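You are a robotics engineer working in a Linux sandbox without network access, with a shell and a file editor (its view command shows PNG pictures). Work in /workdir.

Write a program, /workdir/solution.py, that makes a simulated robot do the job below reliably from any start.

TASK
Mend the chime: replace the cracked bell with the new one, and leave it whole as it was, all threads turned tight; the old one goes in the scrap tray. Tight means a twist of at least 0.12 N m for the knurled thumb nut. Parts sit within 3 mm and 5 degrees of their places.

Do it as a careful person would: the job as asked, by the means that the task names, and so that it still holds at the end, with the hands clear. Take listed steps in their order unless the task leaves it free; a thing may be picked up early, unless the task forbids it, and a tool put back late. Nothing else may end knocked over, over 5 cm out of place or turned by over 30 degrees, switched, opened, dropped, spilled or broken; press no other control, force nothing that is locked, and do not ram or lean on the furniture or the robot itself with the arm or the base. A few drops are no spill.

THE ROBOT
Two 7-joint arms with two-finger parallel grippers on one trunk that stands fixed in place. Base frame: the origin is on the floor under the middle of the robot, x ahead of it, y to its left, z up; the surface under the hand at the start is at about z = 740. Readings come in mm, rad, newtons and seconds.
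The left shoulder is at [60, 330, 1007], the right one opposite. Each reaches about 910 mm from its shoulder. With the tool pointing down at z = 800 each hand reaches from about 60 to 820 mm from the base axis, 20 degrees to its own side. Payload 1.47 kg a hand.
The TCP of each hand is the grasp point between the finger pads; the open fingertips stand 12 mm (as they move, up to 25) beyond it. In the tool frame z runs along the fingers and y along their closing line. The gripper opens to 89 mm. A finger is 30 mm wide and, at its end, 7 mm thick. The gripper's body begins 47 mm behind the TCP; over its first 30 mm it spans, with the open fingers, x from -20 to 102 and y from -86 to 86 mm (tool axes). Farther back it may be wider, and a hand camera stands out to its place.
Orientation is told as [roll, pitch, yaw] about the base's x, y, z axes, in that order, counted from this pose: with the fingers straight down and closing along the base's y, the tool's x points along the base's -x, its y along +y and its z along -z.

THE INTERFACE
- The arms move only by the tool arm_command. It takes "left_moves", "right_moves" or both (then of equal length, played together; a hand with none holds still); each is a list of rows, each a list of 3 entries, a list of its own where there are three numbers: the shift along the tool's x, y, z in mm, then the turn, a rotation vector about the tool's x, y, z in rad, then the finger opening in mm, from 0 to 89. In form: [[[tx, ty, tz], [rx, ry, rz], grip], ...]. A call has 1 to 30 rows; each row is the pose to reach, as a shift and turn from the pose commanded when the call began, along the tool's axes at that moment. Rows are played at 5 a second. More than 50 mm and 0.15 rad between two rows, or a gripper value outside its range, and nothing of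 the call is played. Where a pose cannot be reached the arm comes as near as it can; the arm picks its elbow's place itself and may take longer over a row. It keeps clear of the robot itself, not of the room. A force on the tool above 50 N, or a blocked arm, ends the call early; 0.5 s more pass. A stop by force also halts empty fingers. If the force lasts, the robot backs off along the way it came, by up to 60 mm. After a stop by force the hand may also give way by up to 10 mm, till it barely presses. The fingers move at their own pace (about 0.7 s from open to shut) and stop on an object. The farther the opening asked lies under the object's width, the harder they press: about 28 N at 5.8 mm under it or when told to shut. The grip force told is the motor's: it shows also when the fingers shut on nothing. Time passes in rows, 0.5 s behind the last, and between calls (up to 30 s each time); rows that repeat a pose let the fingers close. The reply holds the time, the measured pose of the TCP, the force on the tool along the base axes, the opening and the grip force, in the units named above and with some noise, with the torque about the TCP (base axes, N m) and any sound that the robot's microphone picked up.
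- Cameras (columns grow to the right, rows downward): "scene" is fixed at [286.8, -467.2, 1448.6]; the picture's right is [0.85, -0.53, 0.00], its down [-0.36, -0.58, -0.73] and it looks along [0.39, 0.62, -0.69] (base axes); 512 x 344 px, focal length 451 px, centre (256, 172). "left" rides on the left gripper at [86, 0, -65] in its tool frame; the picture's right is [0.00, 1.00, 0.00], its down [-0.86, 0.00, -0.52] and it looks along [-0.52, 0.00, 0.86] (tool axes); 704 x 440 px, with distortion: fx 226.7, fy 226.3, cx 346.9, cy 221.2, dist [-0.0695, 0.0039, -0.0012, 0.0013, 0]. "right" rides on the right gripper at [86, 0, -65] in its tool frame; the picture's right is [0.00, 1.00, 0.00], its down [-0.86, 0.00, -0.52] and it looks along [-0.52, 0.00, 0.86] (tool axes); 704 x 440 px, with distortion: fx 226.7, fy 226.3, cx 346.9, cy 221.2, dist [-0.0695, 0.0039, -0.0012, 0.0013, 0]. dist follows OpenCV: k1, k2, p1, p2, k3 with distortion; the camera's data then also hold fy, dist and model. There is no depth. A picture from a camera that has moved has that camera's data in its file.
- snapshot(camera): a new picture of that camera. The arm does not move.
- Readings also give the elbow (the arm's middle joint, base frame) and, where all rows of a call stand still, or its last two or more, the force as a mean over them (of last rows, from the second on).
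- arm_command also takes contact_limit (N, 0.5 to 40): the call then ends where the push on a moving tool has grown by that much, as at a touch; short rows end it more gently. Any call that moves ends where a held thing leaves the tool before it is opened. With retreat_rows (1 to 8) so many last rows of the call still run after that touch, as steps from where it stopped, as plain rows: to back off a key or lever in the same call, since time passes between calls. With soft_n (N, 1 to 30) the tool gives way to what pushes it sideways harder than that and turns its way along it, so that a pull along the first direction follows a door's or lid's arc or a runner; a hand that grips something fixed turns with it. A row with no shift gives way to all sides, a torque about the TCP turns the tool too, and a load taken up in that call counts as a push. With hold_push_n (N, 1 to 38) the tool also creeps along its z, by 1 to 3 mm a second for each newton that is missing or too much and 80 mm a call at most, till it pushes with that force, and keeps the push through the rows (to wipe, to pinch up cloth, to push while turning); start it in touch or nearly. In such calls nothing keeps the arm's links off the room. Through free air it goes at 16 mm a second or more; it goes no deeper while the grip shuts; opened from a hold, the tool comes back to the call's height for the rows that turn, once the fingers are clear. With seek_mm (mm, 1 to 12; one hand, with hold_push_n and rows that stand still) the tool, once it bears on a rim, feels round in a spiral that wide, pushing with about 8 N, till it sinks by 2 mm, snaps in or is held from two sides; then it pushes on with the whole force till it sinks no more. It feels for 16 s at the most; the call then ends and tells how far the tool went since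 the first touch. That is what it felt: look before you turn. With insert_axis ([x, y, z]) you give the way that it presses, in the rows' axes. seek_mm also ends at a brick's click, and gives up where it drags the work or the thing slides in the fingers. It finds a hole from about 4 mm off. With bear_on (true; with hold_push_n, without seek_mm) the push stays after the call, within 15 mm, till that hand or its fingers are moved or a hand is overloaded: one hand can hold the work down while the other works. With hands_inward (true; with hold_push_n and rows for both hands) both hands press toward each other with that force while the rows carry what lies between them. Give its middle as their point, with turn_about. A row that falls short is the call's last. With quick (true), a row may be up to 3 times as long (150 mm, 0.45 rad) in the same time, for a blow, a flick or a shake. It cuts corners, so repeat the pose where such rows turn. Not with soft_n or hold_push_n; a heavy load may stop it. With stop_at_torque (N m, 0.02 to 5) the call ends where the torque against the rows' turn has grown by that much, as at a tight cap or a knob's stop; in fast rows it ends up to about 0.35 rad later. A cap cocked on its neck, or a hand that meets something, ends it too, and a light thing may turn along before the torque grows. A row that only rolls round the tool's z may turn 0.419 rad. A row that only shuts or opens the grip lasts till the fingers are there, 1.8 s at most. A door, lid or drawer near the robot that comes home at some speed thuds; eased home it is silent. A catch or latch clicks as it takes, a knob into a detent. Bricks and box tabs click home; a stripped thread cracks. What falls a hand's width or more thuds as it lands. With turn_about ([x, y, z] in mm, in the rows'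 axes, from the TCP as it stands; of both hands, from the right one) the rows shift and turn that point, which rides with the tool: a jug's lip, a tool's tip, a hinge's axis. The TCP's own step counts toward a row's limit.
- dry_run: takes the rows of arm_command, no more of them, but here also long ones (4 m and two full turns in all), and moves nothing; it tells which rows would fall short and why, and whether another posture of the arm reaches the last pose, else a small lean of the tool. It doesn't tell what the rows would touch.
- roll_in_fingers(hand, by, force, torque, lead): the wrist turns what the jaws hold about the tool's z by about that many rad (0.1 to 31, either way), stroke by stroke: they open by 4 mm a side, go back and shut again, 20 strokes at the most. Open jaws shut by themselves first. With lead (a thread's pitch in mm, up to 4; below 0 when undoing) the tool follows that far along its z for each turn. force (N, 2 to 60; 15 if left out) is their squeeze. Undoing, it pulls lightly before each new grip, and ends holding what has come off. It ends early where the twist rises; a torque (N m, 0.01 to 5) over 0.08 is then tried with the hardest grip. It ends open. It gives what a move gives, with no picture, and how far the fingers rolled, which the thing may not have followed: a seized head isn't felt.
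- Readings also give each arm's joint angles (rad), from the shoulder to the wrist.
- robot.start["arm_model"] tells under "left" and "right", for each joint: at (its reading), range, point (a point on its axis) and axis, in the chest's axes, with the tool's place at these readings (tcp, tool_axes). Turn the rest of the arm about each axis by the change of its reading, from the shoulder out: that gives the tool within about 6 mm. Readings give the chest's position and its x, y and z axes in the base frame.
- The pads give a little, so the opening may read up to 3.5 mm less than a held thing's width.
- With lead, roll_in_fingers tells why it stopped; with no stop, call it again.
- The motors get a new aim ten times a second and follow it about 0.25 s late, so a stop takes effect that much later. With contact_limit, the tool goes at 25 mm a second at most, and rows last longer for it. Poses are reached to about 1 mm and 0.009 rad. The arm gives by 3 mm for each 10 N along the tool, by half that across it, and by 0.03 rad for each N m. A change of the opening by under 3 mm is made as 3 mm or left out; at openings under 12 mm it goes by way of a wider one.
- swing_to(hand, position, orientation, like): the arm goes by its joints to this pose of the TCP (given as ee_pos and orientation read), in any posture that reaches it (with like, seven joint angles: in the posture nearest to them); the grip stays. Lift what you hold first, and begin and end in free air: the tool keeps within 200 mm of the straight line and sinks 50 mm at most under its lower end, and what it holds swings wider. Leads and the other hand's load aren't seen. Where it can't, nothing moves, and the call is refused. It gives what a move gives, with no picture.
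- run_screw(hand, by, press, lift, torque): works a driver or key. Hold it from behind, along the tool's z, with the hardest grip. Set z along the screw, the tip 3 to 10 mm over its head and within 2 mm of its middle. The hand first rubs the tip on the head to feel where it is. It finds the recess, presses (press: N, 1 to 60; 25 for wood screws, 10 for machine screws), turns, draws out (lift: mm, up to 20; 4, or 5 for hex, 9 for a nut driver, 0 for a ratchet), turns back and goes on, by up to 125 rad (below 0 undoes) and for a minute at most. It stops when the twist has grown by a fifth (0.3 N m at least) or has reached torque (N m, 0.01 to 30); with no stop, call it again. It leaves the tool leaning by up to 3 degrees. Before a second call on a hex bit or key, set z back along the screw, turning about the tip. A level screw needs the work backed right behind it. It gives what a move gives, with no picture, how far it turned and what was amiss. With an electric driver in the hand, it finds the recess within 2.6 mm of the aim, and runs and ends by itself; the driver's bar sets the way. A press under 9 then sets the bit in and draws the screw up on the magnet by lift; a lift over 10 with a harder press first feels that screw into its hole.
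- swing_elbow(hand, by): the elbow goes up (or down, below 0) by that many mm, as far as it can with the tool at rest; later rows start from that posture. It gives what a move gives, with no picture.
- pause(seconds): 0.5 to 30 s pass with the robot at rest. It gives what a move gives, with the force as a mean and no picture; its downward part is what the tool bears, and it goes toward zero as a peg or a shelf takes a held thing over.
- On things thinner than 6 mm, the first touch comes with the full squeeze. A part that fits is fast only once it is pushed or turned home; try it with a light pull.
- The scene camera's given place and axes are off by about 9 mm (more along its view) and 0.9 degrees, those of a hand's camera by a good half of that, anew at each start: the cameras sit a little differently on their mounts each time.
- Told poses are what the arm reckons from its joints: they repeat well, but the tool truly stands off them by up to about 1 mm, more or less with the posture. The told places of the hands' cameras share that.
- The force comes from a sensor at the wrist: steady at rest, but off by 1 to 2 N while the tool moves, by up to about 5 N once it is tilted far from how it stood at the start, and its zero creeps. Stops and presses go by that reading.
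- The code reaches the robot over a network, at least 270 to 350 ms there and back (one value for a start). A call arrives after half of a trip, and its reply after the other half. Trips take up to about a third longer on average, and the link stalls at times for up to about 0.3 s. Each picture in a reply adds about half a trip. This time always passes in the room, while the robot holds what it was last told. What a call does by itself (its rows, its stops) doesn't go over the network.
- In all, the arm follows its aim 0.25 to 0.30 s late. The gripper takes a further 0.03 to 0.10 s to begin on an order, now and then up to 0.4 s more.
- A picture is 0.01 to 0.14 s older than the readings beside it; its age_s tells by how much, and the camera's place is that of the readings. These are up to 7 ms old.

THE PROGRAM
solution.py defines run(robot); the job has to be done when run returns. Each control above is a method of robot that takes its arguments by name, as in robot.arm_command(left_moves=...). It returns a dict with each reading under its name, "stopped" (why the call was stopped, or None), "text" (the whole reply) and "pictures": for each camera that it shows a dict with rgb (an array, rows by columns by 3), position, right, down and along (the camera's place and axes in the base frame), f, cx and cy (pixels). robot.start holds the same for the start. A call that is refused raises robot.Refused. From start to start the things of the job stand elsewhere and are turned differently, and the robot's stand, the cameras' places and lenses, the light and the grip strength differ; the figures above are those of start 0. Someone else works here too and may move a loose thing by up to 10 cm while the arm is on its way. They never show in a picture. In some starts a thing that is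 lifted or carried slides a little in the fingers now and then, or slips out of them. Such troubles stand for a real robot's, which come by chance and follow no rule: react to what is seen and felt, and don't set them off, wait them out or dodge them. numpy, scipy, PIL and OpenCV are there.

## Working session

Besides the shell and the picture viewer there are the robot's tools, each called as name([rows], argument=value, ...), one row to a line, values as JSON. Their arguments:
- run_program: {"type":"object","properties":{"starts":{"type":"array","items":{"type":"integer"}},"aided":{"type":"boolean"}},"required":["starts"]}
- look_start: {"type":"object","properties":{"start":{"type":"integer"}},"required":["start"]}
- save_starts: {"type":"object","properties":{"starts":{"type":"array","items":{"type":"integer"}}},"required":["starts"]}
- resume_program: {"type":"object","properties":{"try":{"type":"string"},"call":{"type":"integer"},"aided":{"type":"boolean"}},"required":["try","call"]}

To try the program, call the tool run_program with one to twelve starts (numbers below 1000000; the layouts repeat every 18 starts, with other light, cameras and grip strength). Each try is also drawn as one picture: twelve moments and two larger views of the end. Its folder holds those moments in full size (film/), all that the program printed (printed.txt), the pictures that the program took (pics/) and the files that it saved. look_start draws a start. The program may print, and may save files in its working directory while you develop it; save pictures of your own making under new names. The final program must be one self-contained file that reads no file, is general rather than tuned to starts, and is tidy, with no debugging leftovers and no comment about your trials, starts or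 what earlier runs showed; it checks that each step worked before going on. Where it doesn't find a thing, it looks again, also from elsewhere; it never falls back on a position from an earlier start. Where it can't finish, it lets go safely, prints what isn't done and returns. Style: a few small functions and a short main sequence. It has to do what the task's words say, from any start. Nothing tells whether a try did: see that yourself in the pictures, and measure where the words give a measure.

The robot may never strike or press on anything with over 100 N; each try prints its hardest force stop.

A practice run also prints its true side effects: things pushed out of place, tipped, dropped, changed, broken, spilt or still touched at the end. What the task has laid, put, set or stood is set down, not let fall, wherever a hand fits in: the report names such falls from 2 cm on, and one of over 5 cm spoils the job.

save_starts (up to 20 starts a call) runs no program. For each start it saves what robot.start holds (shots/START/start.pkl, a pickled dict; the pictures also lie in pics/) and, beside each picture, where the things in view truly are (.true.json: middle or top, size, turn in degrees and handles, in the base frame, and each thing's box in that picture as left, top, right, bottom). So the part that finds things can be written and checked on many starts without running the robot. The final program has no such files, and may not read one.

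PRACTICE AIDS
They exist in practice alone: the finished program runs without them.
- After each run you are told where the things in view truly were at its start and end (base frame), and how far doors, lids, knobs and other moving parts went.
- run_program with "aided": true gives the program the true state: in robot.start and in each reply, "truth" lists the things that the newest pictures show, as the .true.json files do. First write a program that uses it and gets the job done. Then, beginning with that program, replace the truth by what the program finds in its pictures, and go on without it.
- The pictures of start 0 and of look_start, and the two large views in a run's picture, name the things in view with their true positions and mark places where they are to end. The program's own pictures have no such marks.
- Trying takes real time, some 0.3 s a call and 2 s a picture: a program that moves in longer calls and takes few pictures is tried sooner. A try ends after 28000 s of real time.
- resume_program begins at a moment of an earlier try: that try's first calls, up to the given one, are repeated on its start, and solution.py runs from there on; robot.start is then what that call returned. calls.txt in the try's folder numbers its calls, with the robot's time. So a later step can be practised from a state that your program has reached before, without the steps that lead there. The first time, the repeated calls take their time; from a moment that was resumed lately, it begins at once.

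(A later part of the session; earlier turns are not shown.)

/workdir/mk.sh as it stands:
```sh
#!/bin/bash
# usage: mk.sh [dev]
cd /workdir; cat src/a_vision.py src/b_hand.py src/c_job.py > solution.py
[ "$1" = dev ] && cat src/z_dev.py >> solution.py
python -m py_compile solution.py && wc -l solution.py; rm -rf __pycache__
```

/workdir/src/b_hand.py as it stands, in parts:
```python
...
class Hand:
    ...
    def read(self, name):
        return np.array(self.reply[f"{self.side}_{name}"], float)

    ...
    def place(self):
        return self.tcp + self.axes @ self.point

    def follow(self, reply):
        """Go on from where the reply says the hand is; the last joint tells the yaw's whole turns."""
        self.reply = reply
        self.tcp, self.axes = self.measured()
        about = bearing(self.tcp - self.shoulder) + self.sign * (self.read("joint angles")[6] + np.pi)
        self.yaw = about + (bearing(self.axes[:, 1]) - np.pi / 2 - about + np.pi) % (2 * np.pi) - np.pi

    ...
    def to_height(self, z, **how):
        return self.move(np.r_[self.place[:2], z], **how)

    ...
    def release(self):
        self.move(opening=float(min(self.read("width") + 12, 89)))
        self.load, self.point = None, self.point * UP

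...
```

```bash
cd /workdir && cat src/c_job.py
```

```text
# ---------------------------------------------------------------- the job

HOME = {"left": np.array([430, 230, 1035]), "right": np.array([330, -400, 1035])}
LOOKOUTS = np.array([[600, 120, 1025], [520, -80, 1025], [500, 220, 1025]])
ROUNDS = [([-60, 60, 0], 0), ([-80, -110, 0], 0), ([0, 0, 0], 1.6), ([0, 0, 0], 3.2), ([0, 0, 0], 4.8)]
PARKING = {"left": [-100, 90, 0], "right": [-130, -50, 0]}
CLEAR = ROD_TOP + 13


class Job:
    def __init__(self, robot):
        self.left, self.right = Hand(robot, "left"), Hand(robot, "right")
        self.stand = self.tray = None
        self.stacked = [OLD_BELL, SPACER, SMALL_BELL, COLLET, NUT]
        self.places = {}

    def solids(self):
        return [part.body + part.seat * UP for part in self.stacked[::-1]] + STAND

    def hover(self, hand, place, height=CLEAR, extra=0.0, opening=None):
        """Rise above the rod's top, cross over to place, and take that height above the table."""
        z = self.stand[2] + height
        if hand.place[2] < self.stand[2] + CLEAR - 3:
            hand.to_height(self.stand[2] + CLEAR, step=25)
        hand.move(np.r_[place[:2], z], hand.easy_yaw(place, extra), opening, step=30 if hand.load else 40)

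    def withdraw(self, hand):
        hand.to_height(max(hand.place[2], 950))
        hand.move(HOME[hand.side], hand.easy_yaw(HOME[hand.side]))

    # Finding things

    def study(self, hand, solids, place, views, stations, depth=0):
        """Look from several (height, turn) stations over a thing, and fit its place and the camera's mount."""
        for height, extra in stations:
            self.hover(hand, place, height, extra, opening=89)
            views.append(hand.look())
            found = fit(views, solids, place, [10, 10, depth], mount=4, reaches=(12, 9, 6, 4, 3, 2))
            place, hand.mount = found.place, found.mount
        if found.match < 0.65:
            raise Mishap("the views of one thing do not agree")
        return place

    def find_stand(self):
        hand, solids = self.left, self.solids()
        table = 740 if self.stand is None else self.stand[2]
        for lookout in LOOKOUTS:
            hand.to_height(lookout[2])
            hand.move(lookout, hand.easy_yaw(lookout))
            view = hand.look()
            fits = [fit([view], solids, scan(view, solids, np.r_[blob[:2], table], 40), [10, 10, 0])
                    for blob in blobs(view, lookout, table + np.array([30, 55, 80]), "yellow", 66)]
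            if fits and (best := max(fits, key=lambda found: found.match)).match > 0.5:
                self.stand = best.place
                return view
        raise Mishap("the stand is not to be seen")

    def survey(self):
        """Find the stand and its height, calibrate the left camera on it, and note the tray and the new bell."""
        hand = self.left
        views = [self.find_stand()]
        stations = [(230, 0), (190, 4.7), (180, 3.1), (180, 1.6), (ROD_TOP, 0)]
        self.stand = self.study(hand, self.solids(), self.stand, views, stations, depth=5)
        hand.move(self.stand + (ROD_TOP + 20) * UP)
        hand.move(opening=15)
        if hand.to_height(self.stand[2] + ROD_TOP - 15, step=0.7, contact_limit=2):
            raise Mishap("the nut is not where it was seen")
        found = fit(views, self.solids(), np.r_[self.stand[:2], hand.place[2] - ROD_TOP], [3, 3, 0], mount=4)
        self.stand, hand.mount = found.place, found.mount
        self.tray = tray_in(views[0], self.stand)
        self.places[NEW_BELL.name] = self.pick_out(views[0], NEW_BELL)

    def check_stand(self, view):
        found = fit([view], self.solids(), self.stand, [3, 3, 0])
        if found.match < 0.6 or span(found.place - self.stand) > 1.3:
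            self.stand_moved = True
            raise Mishap("the stand has moved")

    def pick_out(self, view, part):
        """The place of the part on the table, if the view shows it standing there."""
        others = [place for name, place in self.places.items() if name != part.name and place is not None]
        for blob in blobs(view, self.stand, [self.stand[2] + 0.6 * part.height], part.cue, part.width):
            place = sight(view, part, np.r_[blob[:2], self.stand[2]], 10)
            if place is not None and all(span(place - other) > 15 for other in others):
                return place
        return None

    def search(self, hand, last, seen_in):
        """Look from above the last known place, then from all round the stand, until seen_in finds its thing."""
        stations = [(self.stand + shift, 260, extra) for shift, extra in ROUNDS]
        if last is not None and hand.slack(last + CLEAR * UP) > -60:
            stations.insert(0, (last, CLEAR, 0))
        for place, height, extra in stations:
            self.hover(hand, place, height, extra)
            if (found := seen_in(hand.look())) is not None:
                return found
        return None

    # Taking

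    def grasp_yaw(self, hand, part, place):
        """The turn of the wrist that keeps the gripper off the stack and the fingers over bare table."""
        cells, cues = hand.look().chart(place, place[2])

        def cost(extra):
            axes = turn(hand.easy_yaw(place, extra) * UP)
            ahead, aside, _ = (self.stand - place) @ axes
            gap = np.hypot(max(ahead - 35, -115 - ahead, 0), max(abs(aside) - 86, 0))
            pads = [axes @ [x, y * (part.width / 2 + 17), 0] for x in (-14, 0, 14) for y in (-1, 1)]
            blocked = sum(not cues["bare"][tuple(np.int32(pad[:2] / CELL + len(cells) / 2))] for pad in pads)
            return max(45 - gap, 0) + 2 * blocked + abs(extra)

        return min(np.arange(-0.2, 5.5, 0.2), key=cost)

    def pick_up(self, hand, part, place):
        """Take a part from the table, seeing on the way down that it is still there."""
        hand.point = fingertips(part.width)
        self.hover(hand, place, opening=part.width + 16)
        self.hover(hand, place, extra=self.grasp_yaw(hand, part, place))
        for height, how in [(90, {}), (35, {}), (1, dict(step=5, contact_limit=6))]:
            if not hand.move(place + height * UP, **how):
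                raise Mishap(f"the fingers met something at the {part.name}")
            if (place := sight(hand.look(), part, place, 8)) is None:
                raise Mishap(f"the {part.name} is no longer there")
        hand.settle(place + UP, tries=2)
        self.grip(hand, part, place)

    def grip(self, hand, part, place):
        hand.shut_on(part)
        self.places[part.name] = None
        view = hand.look()
        tcp, axes = hand.measured()
        hand.point = (place - tcp) @ axes * [1, 0, 1]
        self.held_at = hand.load_pose(view)[1].place

    def fetch(self, part):
        """Take a part from the table with the left hand; the right one brings what is out of its reach."""
        left, right = self.left, self.right
        place = self.search(left, self.places.get(part.name), lambda view: self.pick_out(view, part))
        if place is None:
            raise Mishap(f"the {part.name} is not to be seen")
        self.places[part.name] = place
        if left.slack(place + 40 * UP) < 10:
            self.withdraw(left)
            self.hover(right, place)
            if (place := self.pick_out(right.look(), part)) is None:
                raise Mishap(f"the {part.name} is no longer there")
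            place = self.study(right, [part.hole, part.body], place, [], [(CLEAR, 3.1), (CLEAR, 1.6), (CLEAR, 0)])
            self.pick_up(right, part, place)
            self.park(right)
            self.withdraw(right)
            place = self.places[part.name]
        self.pick_up(left, part, place)

    def lift_off(self, part):
        """Take the top part off the rod."""
        hand = self.left
        hand.point = fingertips(part.width)
        self.hover(hand, self.stand, opening=part.width + 16)
        self.check_stand(hand.look())
        seat = self.stand + part.seat * UP
        hand.move(seat + 5 * UP, step=10)
        hand.settle(seat + UP, tries=2)
        if part is NUT:
            if not any("come off" in hand.roll(by=-31, lead=-1) for _ in range(6)):
                raise Mishap("the nut does not come off")
            seat = hand.place
        self.grip(hand, part, seat)
        hand.to_height(self.stand[2] + CLEAR, step=8)
        self.stacked.pop()

    # Putting

    def set_down(self, hand, place):
        part = hand.load
        hand.move(place + 20 * UP, step=30)
        if hand.to_height(place[2] - 8, step=1.2, contact_limit=3):
            raise Mishap(f"the {part.name} found nothing to stand on")
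        hand.release()
        hand.to_height(place[2] + 45)
        self.places[part.name] = sight(hand.look(), part, place, 15)
        if self.places[part.name] is None:
            raise Mishap(f"the {part.name} does not stand where it was put")

    def park(self, hand):
        """Stand the held part on bare table beside the stand."""
        wish = self.stand + PARKING[hand.side]
        self.hover(hand, wish)
        cells, cues = hand.look().chart(wish, wish[2])
        room = distance_transform_edt(cues["bare"]) * CELL
        cost = span(cells - wish) + 10 * (np.maximum(55 - room, 0) + np.maximum(135 - span(cells - self.stand), 0))
        spot = cells.reshape(-1, 3)[np.argmin(cost + 1000 * (self.left.slack(cells + 40 * UP) < 20))]
        self.hover(hand, spot)
        self.set_down(hand, spot)

    def scrap(self, hand):
        for _ in range(4):
            self.tray = self.search(hand, self.tray, lambda view: tray_in(view, self.stand))
            if self.tray is not None and span(self.tray - hand.place) < 10:
                return self.set_down(hand, self.tray)
        raise Mishap("the scrap tray is not to be seen")

    def check_hold(self, hand, view):
        free, known = hand.load_pose(view)
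        if not hand.holds(hand.load) or known.match < 0.5 or span(known.place - self.held_at) > 0.7 or free.tilt > 12:
            raise Mishap(f"the {hand.load.name} has slid in the fingers")

    def thread_on(self, part):
        """Feel the held part onto the rod and lower it until it bears."""
        hand = self.left
        self.hover(hand, self.stand)
        view = hand.look()
        self.check_stand(view)
        self.check_hold(hand, view)
        entry = self.stand + (ROD_TOP - part.hollow) * UP
        for shift in ([0, 0, 3], [1.2, 0, 3], [-1.2, 0, 3], [0, 1.2, 3], [0, -1.2, 3]):
            hand.settle(entry + hand.axes @ shift)
            self.check_hold(hand, hand.look())
            if hand.to_height(entry[2] - 4.5, step=0.6, contact_limit=2.5):
                break
            hand.to_height(entry[2] + 3)
        else:
            raise Mishap(f"the {part.name} does not go over the rod")
        seat = self.stand[2] + part.seat + (6.5 if part is NUT else 0)
        for _ in range(4):
            if not hand.to_height(seat - 4, step=2, contact_limit=4, soft_n=1.5) and hand.place[2] < seat + 1.5:
                return hand.release()
        raise Mishap(f"the {part.name} does not come down to its seat")

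    def tighten(self):
        hand = self.left
        for _ in range(6):
            hand.settle(np.r_[self.stand[:2], max(hand.place[2] - 1, self.stand[2] + NUT.seat + 1)], tries=2)
            if "rose to the torque" in hand.roll(by=31, lead=1, torque=0.2):
                return
        raise Mishap("the nut does not get tight")

    def check_seated(self, part):
        hand, seat = self.left, self.stand + part.seat * UP
        self.hover(hand, self.stand, opening=part.width + 16)
        found = fit([hand.look()], [part.body], seat, [0.3, 0.3, 3], tilt=0.05, reaches=(4, 3, 2, 2))
        if found.match < 0.5 or abs(found.place[2] - seat[2]) > 2:
            raise Mishap(f"the {part.name} does not sit in its place")

    # Steps

    def take_off(self, part):
        if self.stacked[-1:] == [part]:
            self.lift_off(part)
        else:
            self.fetch(part)
        self.scrap(self.left) if part is OLD_BELL else self.park(self.left)

    def put_on(self, part):
        self.fetch(part)
        self.thread_on(part)
        if part is NUT:
            self.tighten()
        self.check_seated(part)
        self.stacked.append(part)

    def let_go(self):
        """Stand whatever is still held on the table."""
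        for hand in (self.right, self.left):
            if hand.load and hand.holds(hand.load):
                self.park(hand)
            hand.load = None
            if hand is self.right and span(hand.place - HOME["right"]) > 20:
                self.withdraw(hand)

    def insist(self, step, *arguments):
        for tries_left in range(5, -1, -1):
            try:
                self.let_go()
                return step(*arguments)
            except Mishap:
                if not tries_left:
                    raise


def run(robot):
    job = Job(robot)
    try:
        job.insist(job.survey)
        for part in (NUT, COLLET, SMALL_BELL, SPACER, OLD_BELL):
            job.insist(job.take_off, part)
        for part in (NEW_BELL, SPACER, SMALL_BELL, COLLET, NUT):
            job.insist(job.put_on, part)
    except (Mishap, robot.Refused) as reason:
        print(f"The chime is not mended: {reason}.")
    job.withdraw(job.left)
```

```bash
cd /workdir && python - <<'E'
p='src/c_job.py'; s=open(p).read()
s=s.replace("""            if not hand.to_height(seat - 4, step=2, contact_limit=4, soft_n=1.5) and hand.place[2] < seat + 1.5:
                return hand.release()
""","""            hand.to_height(seat - 5, step=2, contact_limit=3, soft_n=1.5)
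            hand.follow(hand.reply)
            if hand.place[2] < seat + 1.5:
                return hand.release()
""")
open(p,'w').write(s)
E
./mk.sh dev; grep -n "thread_on" runs/012_start21/log.txt | grep -v "look\|fit\|HOLD" | cut -c1-260 | tail -42
```

```text
679 solution.py
180:[165|456] mv l put_on>thread_on>to_height>move [671.1  -8.8 901.5] [-0.01  0.   -0.06] F [-0.4  0.  -0.6] w 54.4 gf 27.5 el 223
181:[166|462] mv l put_on>thread_on>to_height>move [671.5  -8.7 857.8] [-0.01  0.   -0.06] F [-0.5  0.2  0.9] w 54.4 gf 27.9 el 229 stopped in row 25 (left hand): touch
182:[167|463] mv l put_on>thread_on>release>move [671.4  -8.9 858. ] [ 0.    0.   -0.06] F [-0.6 -0.6  0.2] w 67.0 gf 0.0 el 227
210:[194|500] mv l put_on>thread_on>hover>to_height>move [509.8 126.4 938.2] [0.   0.   0.03] F [-0.3 -0.2 -0.1] w 15.8 gf 28.0 el 314
211:[195|503] mv l put_on>thread_on>hover>move [670.4  -9.1 937.9] [-0.   -0.01 -0.06] F [0.  0.1 0.2] w 15.8 gf 27.8 el 214
217:[198|506] mv l put_on>thread_on>settle>move [671.2  -8.4 928.1] [-0.01 -0.   -0.06] F [-0.3 -0.1  0. ] w 15.8 gf 27.6 el 215
218:[199|507] mv l put_on>thread_on>settle>move [671.3  -9.6 928.5] [-0.01 -0.   -0.06] F [ 0.  -0.2 -0.2] w 15.8 gf 28.1 el 213
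219:[200|509] mv l put_on>thread_on>settle>move [670.4  -9.3 928.6] [-0.01 -0.   -0.06] F [-0.2 -0.1 -0.1] w 15.8 gf 27.6 el 215
220:[201|510] mv l put_on>thread_on>settle>move [670.3  -8.3 929. ] [-0.01 -0.   -0.06] F [-0.2  0.   0. ] w 15.8 gf 28.1 el 216
221:[202|511] mv l put_on>thread_on>settle>move [671.5  -9.4 928.6] [-0.01 -0.   -0.06] F [-0.2 -0.4 -0.3] w 15.8 gf 28.2 el 213
222:[203|513] mv l put_on>thread_on>settle>move [670.4  -8.4 929.1] [-0.01 -0.   -0.06] F [-0.7 -0.2 -0.2] w 15.8 gf 27.9 el 217
227:[206|519] mv l put_on>thread_on>to_height>move [670.4  -8.4 921.1] [-0.01 -0.   -0.06] F [-0.7  0.2  0.1] w 15.8 gf 27.5 el 220
228:[207|524] mv l put_on>thread_on>to_height>move [670.5  -8.9 881.2] [-0.01 -0.   -0.06] F [-0.4  0.2  1.4] w 15.8 gf 27.5 el 228 stopped in row 23 (left hand): touch
229:[208|526] mv l put_on>thread_on>release>move [670.5  -9.  881.1] [-0.   -0.   -0.06] F [-0.3  0.   0.2] w 28.1 gf 0.2 el 228
257:[235|562] mv l put_on>thread_on>hover>to_height>move [588.2 152.9 937.1] [ 0.   -0.    0.13] F [-0.5  0.1 -1. ] w 47.5 gf 27.8 el 328
258:[236|564] mv l put_on>thread_on>hover>move [670.2  -8.8 936. ] [-0.   -0.02 -0.05] F [-0.5 -0.1 -0.7] w 47.5 gf 28.3 el 217
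264:[239|568] mv l put_on>thread_on>settle>move [670.2  -8.8 910.6] [-0.   -0.   -0.06] F [-0.5 -0.1 -1.1] w 47.5 gf 28.0 el 222
269:[242|573] mv l put_on>thread_on>to_height>move [670.8  -8.8 903.3] [-0.   -0.01 -0.06] F [-0.5 -0.1 -0.3] w 47.5 gf 27.9 el 224
270:[243|577] mv l put_on>thread_on>to_height>move [671.   -9.1 883.5] [-0.   -0.01 -0.06] F [-0.4  0.3  0.4] w 47.5 gf 28.0 el 228 stopped in row 13 (left hand): touch
271:[244|578] mv l put_on>thread_on>release>move [671.   -9.1 883.4] [-0.   -0.01 -0.06] F [-0.2  0.1 -0.2] w 59.0 gf 0.1 el 228
297:[269|611] mv l put_on>thread_on>hover>to_height>move [519.9  30.9 938.9] [-0.    0.   -0.12] F [-0.6  0.1 -0.4] w 18.0 gf 27.7 el 301
298:[270|614] mv l put_on>thread_on>hover>move [671.   -9.  938.8] [-0.   -0.01 -0.05] F [-0.4 -0.2 -0.1] w 18.0 gf 27.8 el 213
304:[273|617] mv l put_on>thread_on>settle>move [670.9  -9.  929.3] [-0.01 -0.   -0.05] F [-0.6  0.2 -0.2] w 18.0 gf 27.6 el 215
309:[276|623] mv l put_on>thread_on>to_height>move [670.6  -9.  921.9] [-0.01 -0.   -0.06] F [-0.1  0.2 -0.3] w 18.0 gf 27.7 el 219
310:[277|626] mv l put_on>thread_on>to_height>move [670.8  -8.8 904.7] [-0.01 -0.01 -0.05] F [-0.7  0.1  2.8] w 18.0 gf 27.8 el 225
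311:[278|627] mv l put_on>thread_on>to_height>move [670.9  -8.8 904.7] [-0.01 -0.01 -0.05] F [-0.9  0.   3. ] w 18.0 gf 27.7 el 225
312:[279|629] mv l put_on>thread_on>to_height>move [670.9  -8.9 904.7] [-0.01 -0.01 -0.05] F [-0.6  0.2  3.2] w 18.0 gf 28.1 el 225
313:[280|630] mv l put_on>thread_on>to_height>move [670.9  -8.9 904.7] [-0.01 -0.01 -0.05] F [-0.7 -0.1  3.2] w 18.0 gf 27.8 el 225
314:[280|630] MISHAP put_on>thread_on>_minit the collet does not come down to its seat
348:[314|680] mv l put_on>thread_on>hover>to_height>move [519.9  31.2 939.8] [ 0.    0.   -0.13] F [-0.2 -0.2  0.3] w 18.0 gf 27.9 el 303
349:[315|683] mv l put_on>thread_on>hover>move [670.2  -9.6 939.3] [-0.   -0.01 -0.07] F [-0.4 -0.5 -0.3] w 18.0 gf 28.5 el 210
355:[318|686] mv l put_on>thread_on>settle>move [670.3  -9.1 928.8] [-0.   -0.   -0.06] F [-0.4 -0.3 -0.2] w 18.0 gf 27.7 el 214
360:[321|692] mv l put_on>thread_on>to_height>move [670.4  -9.4 922.2] [-0.   -0.   -0.06] F [-0.1 -0.2 -0.2] w 18.0 gf 27.6 el 218
361:[322|695] mv l put_on>thread_on>to_height>move [670.4  -9.2 905.4] [-0.   -0.   -0.06] F [-0.7  0.   0.7] w 18.0 gf 27.8 el 224 stopped in row 12 (left hand): touch
362:[323|696] mv l put_on>thread_on>release>move [670.4  -9.2 905.3] [-0.   -0.   -0.06] F [-0.6 -0.3  0. ] w 29.9 gf 0.1 el 224
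390:[350|732] mv l put_on>thread_on>hover>to_height>move [568.   81.8 939.4] [-0.01 -0.    0.  ] F [-0.6  0.  -0.5] w 25.6 gf 27.7 el 315
391:[351|734] mv l put_on>thread_on>hover>move [670.3  -8.6 939.1] [-0.01 -0.02 -0.06] F [-0.2  0.3 -0.4] w 25.6 gf 28.2 el 218
397:[354|738] mv l put_on>thread_on>settle>move [670.6  -8.5 929.9] [-0.01 -0.01 -0.06] F [-0.3 -0.2 -0.5] w 25.6 gf 27.7 el 219
398:[355|739] mv l put_on>thread_on>settle>move [670.1  -8.7 929.4] [-0.01 -0.01 -0.06] F [-0.4  0.1 -0.2] w 25.6 gf 27.8 el 220
403:[358|744] mv l put_on>thread_on>to_height>move [669.9  -8.5 922. ] [-0.01 -0.01 -0.06] F [-0.7  0.3 -0.3] w 25.6 gf 27.9 el 223
404:[359|746] mv l put_on>thread_on>to_height>move [670.2  -9.1 919. ] [-0.01 -0.01 -0.06] F [-0.3  0.3  0.2] w 25.6 gf 27.5 el 223 stopped in row 5 (left hand): touch
405:[360|748] mv l put_on>thread_on>release>move [670.5  -9.4 918.9] [-0.   -0.   -0.06] F [-0.6 -0.2 -0.2] w 37.1 gf 0.0 el 220
```

run_program(starts=[19,27,29,22], aided=true)

```text
start 19: the program ran to its end; ended at 500 s after 188 calls; force stops 0; side effects: none; picture: runs/013_start19/film.png
truly, at the start (base frame, mm): largest bell middle [670.0, -10.0, 773.0], turned -90.0 degrees; second largest bell middle [670.0, -10.0, 797.0], turned -90.0 degrees; middle bell middle [670.0, -10.0, 821.0], turned -90.0 degrees; new bell middle [637.0, -152.0, 751.0], turned 98.0 degrees; smallest bell middle [670.0, -10.0, 869.0], turned -90.0 degrees; red fibre collet middle [670.0, -10.0, 883.0], turned -90.0 degrees; knurled thumb nut middle [670.0, -10.0, 893.0], turned -90.0 degrees; cracked bell middle [670.0, -10.0, 845.0], turned -90.0 degrees; scrap top [730.0, 210.0, 744.0], turned -90.0 degrees; fly arbor middle [543.0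, -398.0, 777.0], turned -90.0 degrees; bell stand middle [670.0, -10.0, 820.0], turned -90.0 degrees; pin wheel middle [605.0, -433.0, 777.0], turned -90.0 degrees; warning wheel middle [543.0, -468.0, 777.0], turned -90.0 degrees
truly, at the end (base frame, mm): largest bell middle [670.0, -10.0, 773.0], turned -90.0 degrees; second largest bell middle [670.0, -10.0, 797.0], turned -90.0 degrees; middle bell middle [670.0, -10.0, 821.0], turned -90.0 degrees; boxwood spacer middle [670.0, -10.0, 843.0], turned -90.0 degrees; new bell middle [637.0, -152.0, 751.0], turned 98.0 degrees; boxwood spacer middle [515.0, 134.0, 750.0], turned -84.0 degrees; smallest bell middle [608.0, 143.0, 749.0], turned -77.0 degrees; red fibre collet middle [537.0, 16.0, 744.0], turned -93.0 degrees; knurled thumb nut middle [568.0, 80.0, 746.0], turned 104.0 degrees; cracked bell middle [734.0, 213.0, 755.0], turned -70.0 degrees; scrap top [730.0, 210.0, 744.0], turned -90.0 degrees; bell stand middle [670.0, -10.0, 820.0], turned -90.0 degrees; scrap tray middle [730.0, 210.0, 752.0], turned -90.0 degrees; chime leaflet middle [908.0, -143.0, 873.0], turned -96.0 degrees; fly arbor middle [543.0, -398.0, 777.0], turned -90.0 degrees
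[153|430] mishap: the views of one thing do not agree
[172|468] mishap: the views of one thing do not agree
[183|494] mishap: the right hand did not get to its place
[184|495] mishap: the right hand did not get to its place
[185|496] mishap: the right hand did not get to its place
[186|497] mishap: the right hand did not get to its place
The chime is not mended: the right hand did not get to its place.

start 27: the program ran to its end; ended at 907 s after 374 calls; force stops 0; side effects: none; picture: runs/013_start27/film.png
truly, at the start (base frame, mm): largest bell middle [720.0, 90.0, 773.0], turned -90.0 degrees; second largest bell middle [720.0, 90.0, 797.0], turned -90.0 degrees; middle bell middle [720.0, 90.0, 821.0], turned -90.0 degrees; new bell middle [571.0, -147.0, 751.0], turned 105.0 degrees; smallest bell middle [720.0, 90.0, 869.0], turned -90.0 degrees; knurled thumb nut middle [720.0, 90.0, 893.0], turned -90.0 degrees; cracked bell middle [720.0, 90.0, 845.0], turned -90.0 degrees; scrap top [780.0, 310.0, 744.0], turned -90.0 degrees; fly arbor middle [593.0, -298.0, 777.0], turned -90.0 degrees; warning wheel middle [593.0, -368.0, 777.0], turned -90.0 degrees
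truly, at the end (base frame, mm): largest bell middle [720.0, 90.0, 773.0], turned -90.0 degrees; second largest bell middle [720.0, 90.0, 797.0], turned -90.0 degrees; middle bell middle [720.0, 90.0, 821.0], turned -90.0 degrees; new bell middle [720.0, 90.0, 845.0], turned 127.0 degrees; smallest bell middle [720.0, 90.0, 869.0], turned -90.0 degrees; red fibre collet middle [720.0, 90.0, 882.0], turned -107.0 degrees; knurled thumb nut middle [720.0, 90.0, 893.0], turned -123.0 degrees; cracked bell middle [782.0, 313.0, 755.0], turned -71.0 degrees; scrap top [780.0, 310.0, 744.0], turned -90.0 degrees; warning wheel middle [593.0, -368.0, 777.0], turned -90.0 degrees; fly arbor middle [593.0, -298.0, 777.0], turned -90.0 degrees; strike train block middle [625.0, -355.0, 748.0], turned -90.0 degrees; great wheel middle [655.0, -403.0, 777.0], turned -90.0 degrees; pin wheel middle [655.0, -333.0, 777.0], turned -90.0 degrees; bell stand middle [720.0, 90.0, 820.0], turned -90.0 degrees
[68|292] mishap: stopped in row 7 (left hand): the held thing left the tool; the commanded pose is now the measured one

start 29: the program ran to its end; ended at 899 s after 368 calls; force stops 0; side effects: none; picture: runs/013_start29/film.png
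truly, at the start (base frame, mm): largest bell middle [670.0, 90.0, 773.0], turned -90.0 degrees; second largest bell middle [670.0, 90.0, 797.0], turned -90.0 degrees; middle bell middle [670.0, 90.0, 821.0], turned -90.0 degrees; new bell middle [657.0, -20.0, 751.0], turned 135.0 degrees; smallest bell middle [670.0, 90.0, 869.0], turned -90.0 degrees; red fibre collet middle [670.0, 90.0, 883.0], turned -90.0 degrees; knurled thumb nut middle [670.0, 90.0, 893.0], turned -90.0 degrees; cracked bell middle [670.0, 90.0, 845.0], turned -90.0 degrees; scrap top [730.0, 310.0, 744.0], turned -90.0 degrees; fly arbor middle [543.0, -298.0, 777.0], turned -90.0 degrees; warning wheel middle [543.0, -368.0, 777.0], turned -90.0 degrees; bell stand middle [670.0, 90.0, 820.0], turned -90.0 degrees
truly, at the end (base frame, mm): largest bell middle [670.0, 90.0, 773.0], turned -90.0 degrees; second largest bell middle [670.0, 90.0, 797.0], turned -90.0 degrees; middle bell middle [670.0, 90.0, 821.0], turned -90.0 degrees; new bell middle [670.0, 90.0, 845.0], turned 97.0 degrees; smallest bell middle [670.0, 90.0, 869.0], turned -94.0 degrees; red fibre collet middle [670.0, 90.0, 882.0], turned -91.0 degrees; knurled thumb nut middle [670.0, 90.0, 893.0], turned 9.0 degrees; cracked bell middle [733.0, 312.0, 755.0], turned -70.0 degrees; scrap top [730.0, 310.0, 744.0], turned -90.0 degrees; warning wheel middle [543.0, -368.0, 777.0], turned -90.0 degrees; fly arbor middle [543.0, -298.0, 777.0], turned -90.0 degrees; great wheel middle [605.0, -403.0, 777.0], turned -90.0 degrees; strike train block middle [575.0, -355.0, 748.0], turned -90.0 degrees; pin wheel middle [605.0, -333.0, 777.0], turned -90.0 degrees; bell stand middle [670.0, 90.0, 820.0], turned -90.0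 degrees; scrap tray middle [730.0, 310.0, 752.0], turned -90.0 degrees

start 22: the program ran to its end; ended at 856 s after 352 calls; force stops 0; side effects: none; picture: runs/013_start22/film.png
truly, at the start (base frame, mm): largest bell middle [620.0, 40.0, 773.0], turned -90.0 degrees; second largest bell middle [620.0, 40.0, 797.0], turned -90.0 degrees; middle bell middle [620.0, 40.0, 821.0], turned -90.0 degrees; new bell middle [466.0, -32.0, 751.0], turned 39.0 degrees; smallest bell middle [620.0, 40.0, 869.0], turned -90.0 degrees; red fibre collet middle [620.0, 40.0, 883.0], turned -90.0 degrees; knurled thumb nut middle [620.0, 40.0, 893.0], turned -90.0 degrees; cracked bell middle [620.0, 40.0, 845.0], turned -90.0 degrees; scrap top [680.0, 260.0, 744.0], turned -90.0 degrees; fly arbor middle [493.0, -348.0, 777.0], turned -90.0 degrees; bell stand middle [620.0, 40.0, 820.0], turned -90.0 degrees
truly, at the end (base frame, mm): largest bell middle [620.0, 40.0, 773.0], turned -90.0 degrees; second largest bell middle [620.0, 40.0, 797.0], turned -90.0 degrees; middle bell middle [620.0, 40.0, 821.0], turned -90.0 degrees; new bell middle [620.0, 40.0, 845.0], turned 52.0 degrees; smallest bell middle [620.0, 40.0, 869.0], turned -90.0 degrees; red fibre collet middle [620.0, 40.0, 882.0], turned -90.0 degrees; knurled thumb nut middle [620.0, 40.0, 893.0], turned 43.0 degrees; cracked bell middle [680.0, 263.0, 755.0], turned -69.0 degrees; scrap top [680.0, 260.0, 744.0], turned -90.0 degrees; warning wheel middle [493.0, -418.0, 777.0], turned -90.0 degrees; fly arbor middle [493.0, -348.0, 777.0], turned -90.0 degrees; pin wheel middle [555.0, -383.0, 777.0], turned -90.0 degrees; strike train block middle [525.0, -405.0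, 748.0], turned -90.0 degrees; great wheel middle [555.0, -453.0, 777.0], turned -90.0 degrees; scrap tray middle [680.0, 260.0, 752.0], turned -90.0 degrees; bell stand middle [620.0, 40.0, 820.0], turned -90.0 degrees
[302|626] mishap: the thumb nut is no longer there
```

```bash
cd /workdir && grep -n "" runs/013_start19/log.txt | sed -n '/\[14[0-9]|/,$p' | cut -c1-300 | grep -v "fit.*sight" | head -90
```

```text
147:[140|407] mv l put_on>fetch>withdraw>move [ 428.9  230.5 1057.5] [-0.01  0.    0.18] F [-0.1  0.  -0.4] w 66.5 gf 0.1 el 295
148:[141|410] mv r put_on>fetch>hover>move [ 638.4 -151.2  935.6] [ 0.    0.   -0.15] F [-0.1  0.  -0.1] w 88.8 gf 0.1 el -197
149:[143|412] pic 28 put_on>fetch>look
151:[144|417] mv r put_on>fetch>study>hover>move [ 630.6 -150.5  936.4] [-0.01 -0.   -2.84] F [-0.4 -0.1 -0.2] w 88.8 gf 0.1 el -142
152:[145|419] mv r put_on>fetch>study>hover>move [ 629.6 -150.9  936. ] [ 0.   -0.    3.04] F [ 0.1 -0.1  0.3] w 88.8 gf 0.0 el -134
153:[147|420] pic 29 put_on>fetch>study>look
154:[147|420] fit put_on>fetch>study [ 629.42 -152.71  739.66] d [-0.3  -2.55  0.  ] tilt 0.0 m 0.31 [0.15 0.37] [-0.41  2.35 -3.87 -0.05 -0.02  0.  ]
155:[148|424] mv r put_on>fetch>study>hover>move [ 629.8 -153.1  937.2] [-0.    0.   -1.75] F [ 0.1 -0.2  0.2] w 88.8 gf 0.0 el -165
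156:[150|425] pic 30 put_on>fetch>study>look
157:[150|425] fit put_on>fetch>study [ 625.19 -151.4   739.66] d [-4.23  1.32  0.  ] tilt 0.0 m 0.40 [0.45 0.38] [ -1.09   8.62 -11.76  -0.32  -0.01   0.03]
158:[151|429] mv r put_on>fetch>study>hover>move [ 625.6 -151.8  936.8] [ 0.    0.01 -0.15] F [-0.4  0.2  0.4] w 88.8 gf 0.1 el -200
159:[153|430] pic 31 put_on>fetch>study>look
160:[153|430] fit put_on>fetch>study [ 633.08 -151.05  739.66] d [7.9  0.35 0.  ] tilt 0.0 m 0.33 [0.4 0.3] [ -0.1   11.06 -25.92  -0.21   0.08   0.04]
161:[153|430] MISHAP put_on>fetch>study>_minit the views of one thing do not agree
162:[154|432] mv r let_go>withdraw>to_height>move [ 625.4 -152.4  974.6] [ 0.    0.01 -0.15] F [ 0.4  0.  -0.3] w 88.8 gf 0.2 el -204
163:[155|435] mv r let_go>withdraw>move [ 329.8 -400.2 1059.6] [ 0.   0.  -0.7] F [-0.2 -0.2 -0.4] w 88.8 gf 0.0 el -494
164:[156|439] mv l put_on>fetch>search>hover>move [ 633.6 -147.2  933.9] [-0.09 -0.2  -0.24] F [ 0.  -0.1  0.1] w 66.5 gf 0.1 el 182
165:[158|440] pic 32 put_on>fetch>search>look
167:[159|442] mv l put_on>fetch>withdraw>to_height>move [ 633.1 -147.1  971.4] [-0.12 -0.23 -0.23] F [ 0.1  0.  -0.3] w 66.5 gf 0.1 el 188
168:[160|446] mv l put_on>fetch>withdraw>move [ 429.2  230.3 1057.2] [ 0.   -0.    0.18] F [-0.1  0.1  0.2] w 66.5 gf 0.1 el 292
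169:[161|449] mv r put_on>fetch>hover>move [ 638.4 -151.3  936.2] [ 0.    0.01 -0.15] F [0.3 0.2 0. ] w 88.8 gf 0.1 el -190
170:[163|451] pic 33 put_on>fetch>look
172:[164|456] mv r put_on>fetch>study>hover>move [600.9 177.5 936.7] [-0.08  0.17 -2.81] F [-0.5 -0.6 -0.1] w 88.8 gf 0.1 el -109
173:[166|457] pic 34 put_on>fetch>study>look
174:[166|457] fit put_on>fetch>study [602.09 176.28 739.66] d [-1.99 -4.77  0.  ] tilt 0.0 m 0.25 [0.4 0.2] [ -0.72  10.6  -26.29  -0.15   0.04   0.04]
175:[167|461] mv r put_on>fetch>study>hover>move [599.2 172.5 936.6] [ 0.15  0.08 -1.29] F [0.6 0.  0.2] w 88.8 gf 0.0 el -113
176:[169|463] pic 35 put_on>fetch>study>look
177:[169|463] fit put_on>fetch>study [604.71 174.39 739.66] d [ 2.62 -1.88  0.  ] tilt 0.0 m 0.34 [0.68 0.2 ] [ -0.38  11.87 -26.56  -0.32   0.12   0.08]
178:[170|466] mv r put_on>fetch>study>hover>move [601.9 170.7 936.7] [ 0.09 -0.15  0.29] F [0.3 0.1 0. ] w 88.8 gf 0.1 el -117
179:[172|468] pic 36 put_on>fetch>study>look
180:[172|468] fit put_on>fetch>study [603.72 173.5  739.66] d [-0.99 -0.89  0.  ] tilt 0.0 m 0.26 [0.5  0.18] [ -1.29  12.67 -28.1   -0.38   0.06   0.07]
181:[172|468] MISHAP put_on>fetch>study>_minit the views of one thing do not agree
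182:[173|470] mv r let_go>withdraw>to_height>move [601.6 169.9 974.3] [ 0.1  -0.2   0.28] F [-0.1  0.1  0.2] w 88.8 gf 0.1 el -121
183:[174|475] mv r let_go>withdraw>move [ 330.1 -400.  1061.3] [-0.   0.  -0.7] F [-0.3  0.3  0. ] w 88.8 gf 0.0 el -542
184:[175|478] mv l put_on>fetch>search>hover>move [ 633.8 -147.8  934.5] [-0.09 -0.2  -0.24] F [-0.2  0.   0.1] w 66.5 gf 0.0 el 181
185:[177|480] pic 37 put_on>fetch>search>look
187:[178|482] mv l put_on>fetch>withdraw>to_height>move [ 632.7 -147.4  970.9] [-0.11 -0.23 -0.23] F [-0.3 -0.3 -0.1] w 66.5 gf 0.1 el 187
188:[179|485] mv l put_on>fetch>withdraw>move [ 429.3  230.5 1056.7] [ 0.   -0.01  0.18] F [-0.2  0.1 -0.1] w 66.5 gf 0.0 el 288
189:[180|489] mv r put_on>fetch>hover>move [ 638.4 -151.7  937. ] [-0.    0.01 -0.15] F [ 0.3  0.3 -0.5] w 88.8 gf 0.0 el -389
190:[182|491] pic 38 put_on>fetch>look
192:[183|494] mv r put_on>fetch>study>hover>move [623.2   5.4 936.6] [-0.    0.01 -1.41] F [ 0.  -0.3  0.2] w 88.8 gf 0.1 el -300 right hand out of reach, approached as far as the arm can: row 10 (row 10: joint 1 at its end (1 is at the shoulder); short by 19.0 mm and 0.14 rad)
193:[183|494] MISHAP put_on>fetch>study>hover>move>_minit the right hand did not get to its place
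194:[184|495] mv r let_go>withdraw>to_height>move [622.3   4.2 941.3] [-0.    0.01 -1.41] F [-0.3 -0.2  0. ] w 88.8 gf 0.0 el -300 right hand out of reach, approached as far as the arm can: row 1 (row 1: joint 1 at its end (1 is at the shoulder); short by 34.0 mm and 0.0 rad)
195:[184|495] MISHAP let_go>withdraw>to_height>move>_minit the right hand did not get to its place
196:[185|496] mv r let_go>withdraw>to_height>move [623.3   3.3 945.5] [-0.    0.01 -1.41] F [0.1 0.  0. ] w 88.8 gf 0.1 el -299 right hand out of reach, approached as far as the arm can: row 1 (row 1: joint 1 at its end (1 is at the shoulder); short by 30.0 mm and 0.0 rad)
197:[185|496] MISHAP let_go>withdraw>to_height>move>_minit the right hand did not get to its place
198:[186|497] mv r let_go>withdraw>to_height>move [623.6   2.8 950.3] [-0.    0.01 -1.41] F [ 0.   0.2 -0.3] w 88.8 gf 0.2 el -298 right hand out of reach, approached as far as the arm can: row 1 (row 1: joint 1 at its end (1 is at the shoulder); short by 25.0 mm and 0.0 rad)
199:[186|497] MISHAP let_go>withdraw>to_height>move>_minit the right hand did not get to its place
200:[187|498] mv l withdraw>to_height>move [ 429.2  230.6 1056.8] [ 0.   -0.01  0.18] F [0. 0. 0.] w 66.5 gf 0.0 el 288
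201:[188|500] mv l withdraw>move [ 429.3  230.6 1056.8] [ 0.   -0.01  0.18] F [-0.1 -0.1  0. ] w 66.5 gf 0.0 el 288
```

```bash
cd /workdir && sed -n '/^\[6[0-9]|/,/^\[9[0-9]|/p' runs/013_start27/log.txt | cut -c1-250 | head -70; echo; sed -n '/^\[29[0-9]|/,/^\[31[0-9]|/p' runs/013_start22/log.txt | cut -c1-250 | head -50
```

```text
[60|280] mv l take_off>lift_off>grip>shut_on>move [720.3  89.6 906. ] [-0.   -0.01  0.1 ] F [ 0.   0.  -0.2] w 18.0 gf 27.6 el 218
[62|281] pic 12 take_off>lift_off>grip>look
[62|281] fit take_off>lift_off>grip>_load_pose>load_pose [720.74  89.86 878.87] d [ 0.23  0.32 -0.5 ] tilt 2.5 m 0.73 [0.7  0.75]
[62|281] fit take_off>lift_off>grip>_load_pose>load_pose [720.58  89.97 879.36] d [0.07 0.43 0.  ] tilt 0.0 m 0.68 [0.65 0.71]
[62|281] HOLD collet point [  0.08   0.   -26.64] [  0.33   0.3  -27.14] t2.5 m0.73 [  0.18   0.42 -26.64] t0.0 m0.68
[63|284] mv l take_off>lift_off>to_height>move [719.   90.4 940.2] [-0.02 -0.03  0.1 ] F [ 0.2  0.5 -0.1] w 18.0 gf 28.2 el 221
[64|286] mv l take_off>park>hover>move [620.1 180.6 940.2] [-0.    0.    0.18] F [ 0.4  0.3 -0.2] w 18.0 gf 27.3 el 245
[66|287] pic 13 take_off>park>look
[67|290] mv l take_off>park>hover>move [575.2 125.5 940.6] [-0.01  0.    0.07] F [ 0.1  0.3 -0.1] w 18.0 gf 27.9 el 244
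[68|292] mv l take_off>park>set_down>move [575.  125.  786.9] [-0.01  0.    0.07] F [0.1 0.3 0. ] w 0.0 gf 20.1 el 208 stopped in row 7 (left hand): the held thing left the tool; the commanded pose is now the measured one
[68|292] MISHAP take_off>park>set_down>move>_minit stopped in row 7 (left hand): the held thing left the tool; the commanded pose is now the measured one
[69|294] mv l take_off>fetch>search>hover>to_height>move [574.8 125.  940.7] [-0.01  0.    0.07] F [ 0.   0.1 -0.2] w 0.0 gf 21.1 el 245
[70|296] mv l take_off>fetch>search>hover>move [ 660.6  150.1 1027.2] [-0.    0.    0.16] F [-0.1  0.3  0.1] w 0.0 gf 20.4 el 236
[72|298] pic 14 take_off>fetch>search>look
[72|298] fit take_off>fetch>search>pick_out>sight [565.54 120.93 740.36] d [1.05 1.05 0.  ] tilt 0.0 m 1.00 [1. 1.]
[73|300] mv l take_off>fetch>pick_up>hover>move [564.9 120.7 938.9] [-0.    0.    0.06] F [-0.3  0.3 -0.1] w 34.0 gf 0.1 el 247
[75|302] pic 15 take_off>fetch>pick_up>grasp_yaw>look
[76|303] mv l take_off>fetch>pick_up>hover>move [565.2 120.9 938.9] [-0.    0.    0.06] F [-0.2  0.3 -0.1] w 34.0 gf 0.1 el 247
[77|305] mv l take_off>fetch>pick_up>move [565.2 121.2 855.8] [-0.    0.    0.06] F [0.1 0.1 0.1] w 34.0 gf 0.1 el 227
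[79|306] pic 16 take_off>fetch>pick_up>look
[79|306] fit take_off>fetch>pick_up>sight [566.01 120.75 740.36] d [0.87 0.62 0.  ] tilt 0.0 m 1.00 [1. 1.]
[80|308] mv l take_off>fetch>pick_up>move [566.  121.2 800.4] [-0.    0.    0.06] F [-0.5  0.  -0.2] w 34.0 gf 0.0 el 214
[82|310] pic 17 take_off>fetch>pick_up>look
[82|310] fit take_off>fetch>pick_up>sight [566.09 120.72 740.36] d [ 0.08 -0.04  0.  ] tilt 0.0 m 1.00 [1. 1.]
[83|313] mv l take_off>fetch>pick_up>move [565.6 121.  767. ] [-0.    0.    0.06] F [-0.3  0.4 -0.1] w 34.0 gf 0.1 el 203
[85|314] pic 18 take_off>fetch>pick_up>look
[85|314] fit take_off>fetch>pick_up>sight [566.12 120.62 740.36] d [-0.37 -0.1   0.  ] tilt 0.0 m 0.97 [0.9 1. ]
[86|316] mv l take_off>fetch>pick_up>settle>move [565.6 120.9 767.1] [-0.    0.    0.06] F [-0.2  0.3  0. ] w 34.0 gf 0.0 el 203
[87|317] mv l take_off>fetch>pick_up>settle>move [566.6 120.5 765.8] [-0.    0.    0.06] F [ 0.   0.3 -0.1] w 34.0 gf 0.1 el 202
[88|318] mv l take_off>fetch>pick_up>settle>move [566.6 120.4 767.1] [-0.    0.    0.06] F [-0.1  0.2  0. ] w 34.0 gf 0.1 el 203
[89|320] mv l take_off>fetch>pick_up>grip>shut_on>move [566.4 120.6 766.9] [-0.    0.    0.06] F [-0.2  0.1 -0.1] w 16.7 gf 27.9 el 203
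[91|322] pic 19 take_off>fetch>pick_up>grip>look

[290|613] mv l put_on>fetch>search>hover>move [519.4 131.8 936.9] [ 0.   -0.01  0.04] F [-0.5 -0.7 -0.2] w 34.1 gf 0.2 el 318
[292|614] pic 63 put_on>fetch>search>look
[292|614] fit put_on>fetch>search>pick_out>sight [518.72 131.75 739.06] d [-0.72  0.68  0.  ] tilt 0.0 m 0.79 [1.   0.64]
[293|616] mv l put_on>fetch>pick_up>hover>move [519.4 131.7 936.9] [ 0.   -0.01  0.04] F [-0.6 -0.7 -0.3] w 42.0 gf 0.1 el 318
[295|618] pic 64 put_on>fetch>pick_up>grasp_yaw>look
[296|619] mv l put_on>fetch>pick_up>hover>move [519.4 131.7 936.9] [ 0.   -0.01  0.04] F [-0.6 -0.7 -0.2] w 42.0 gf 0.0 el 318
[297|621] mv l put_on>fetch>pick_up>move [518.9 131.  853.9] [ 0.   -0.01  0.04] F [-0.6 -0.7 -0.1] w 42.0 gf 0.0 el 323
[299|622] pic 65 put_on>fetch>pick_up>look
[299|622] fit put_on>fetch>pick_up>sight [518.83 131.81 739.06] d [-1.49 -0.33  0.  ] tilt 0.0 m 0.88 [1.   0.81]
[300|624] mv l put_on>fetch>pick_up>move [519.3 131.8 798.9] [ 0.   -0.01  0.04] F [-0.3 -0.8 -0.1] w 42.0 gf 0.2 el 324
[302|626] pic 66 put_on>fetch>pick_up>look
[302|626] fit put_on>fetch>pick_up>sight [517.48 136.27 739.06] d [0.25 0.06 0.  ] tilt 0.0 m 0.16 [0.55 0.  ]
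[302|626] MISHAP put_on>fetch>pick_up>_minit the thumb nut is no longer there
[303|628] mv l put_on>fetch>search>hover>to_height>move [518.9 132.2 936.9] [ 0.   -0.01  0.04] F [-0.8 -0.6 -0.4] w 42.0 gf 0.0 el 318
[304|630] mv l put_on>fetch>search>hover>move [518.8 132.1 936.6] [ 0.   -0.01  0.04] F [-0.7 -0.5 -0.4] w 42.0 gf 0.0 el 318
[306|631] pic 67 put_on>fetch>search>look
[306|631] fit put_on>fetch>search>pick_out>sight [466.61  59.08 739.06] d [0.17 1.02 0.  ] tilt 0.0 m 0.81 [1.   0.69]
[307|633] mv l put_on>fetch>pick_up>hover>move [466.5  58.9 936.9] [ 0.   -0.01 -0.14] F [-0.5 -0.8 -0.5] w 42.0 gf 0.0 el 304
[309|634] pic 68 put_on>fetch>pick_up>grasp_yaw>look
[310|636] mv l put_on>fetch>pick_up>hover>move [466.5  59.  936.9] [-0.   -0.01 -0.14] F [-0.4 -0.8 -0.6] w 42.0 gf 0.2 el 304
```

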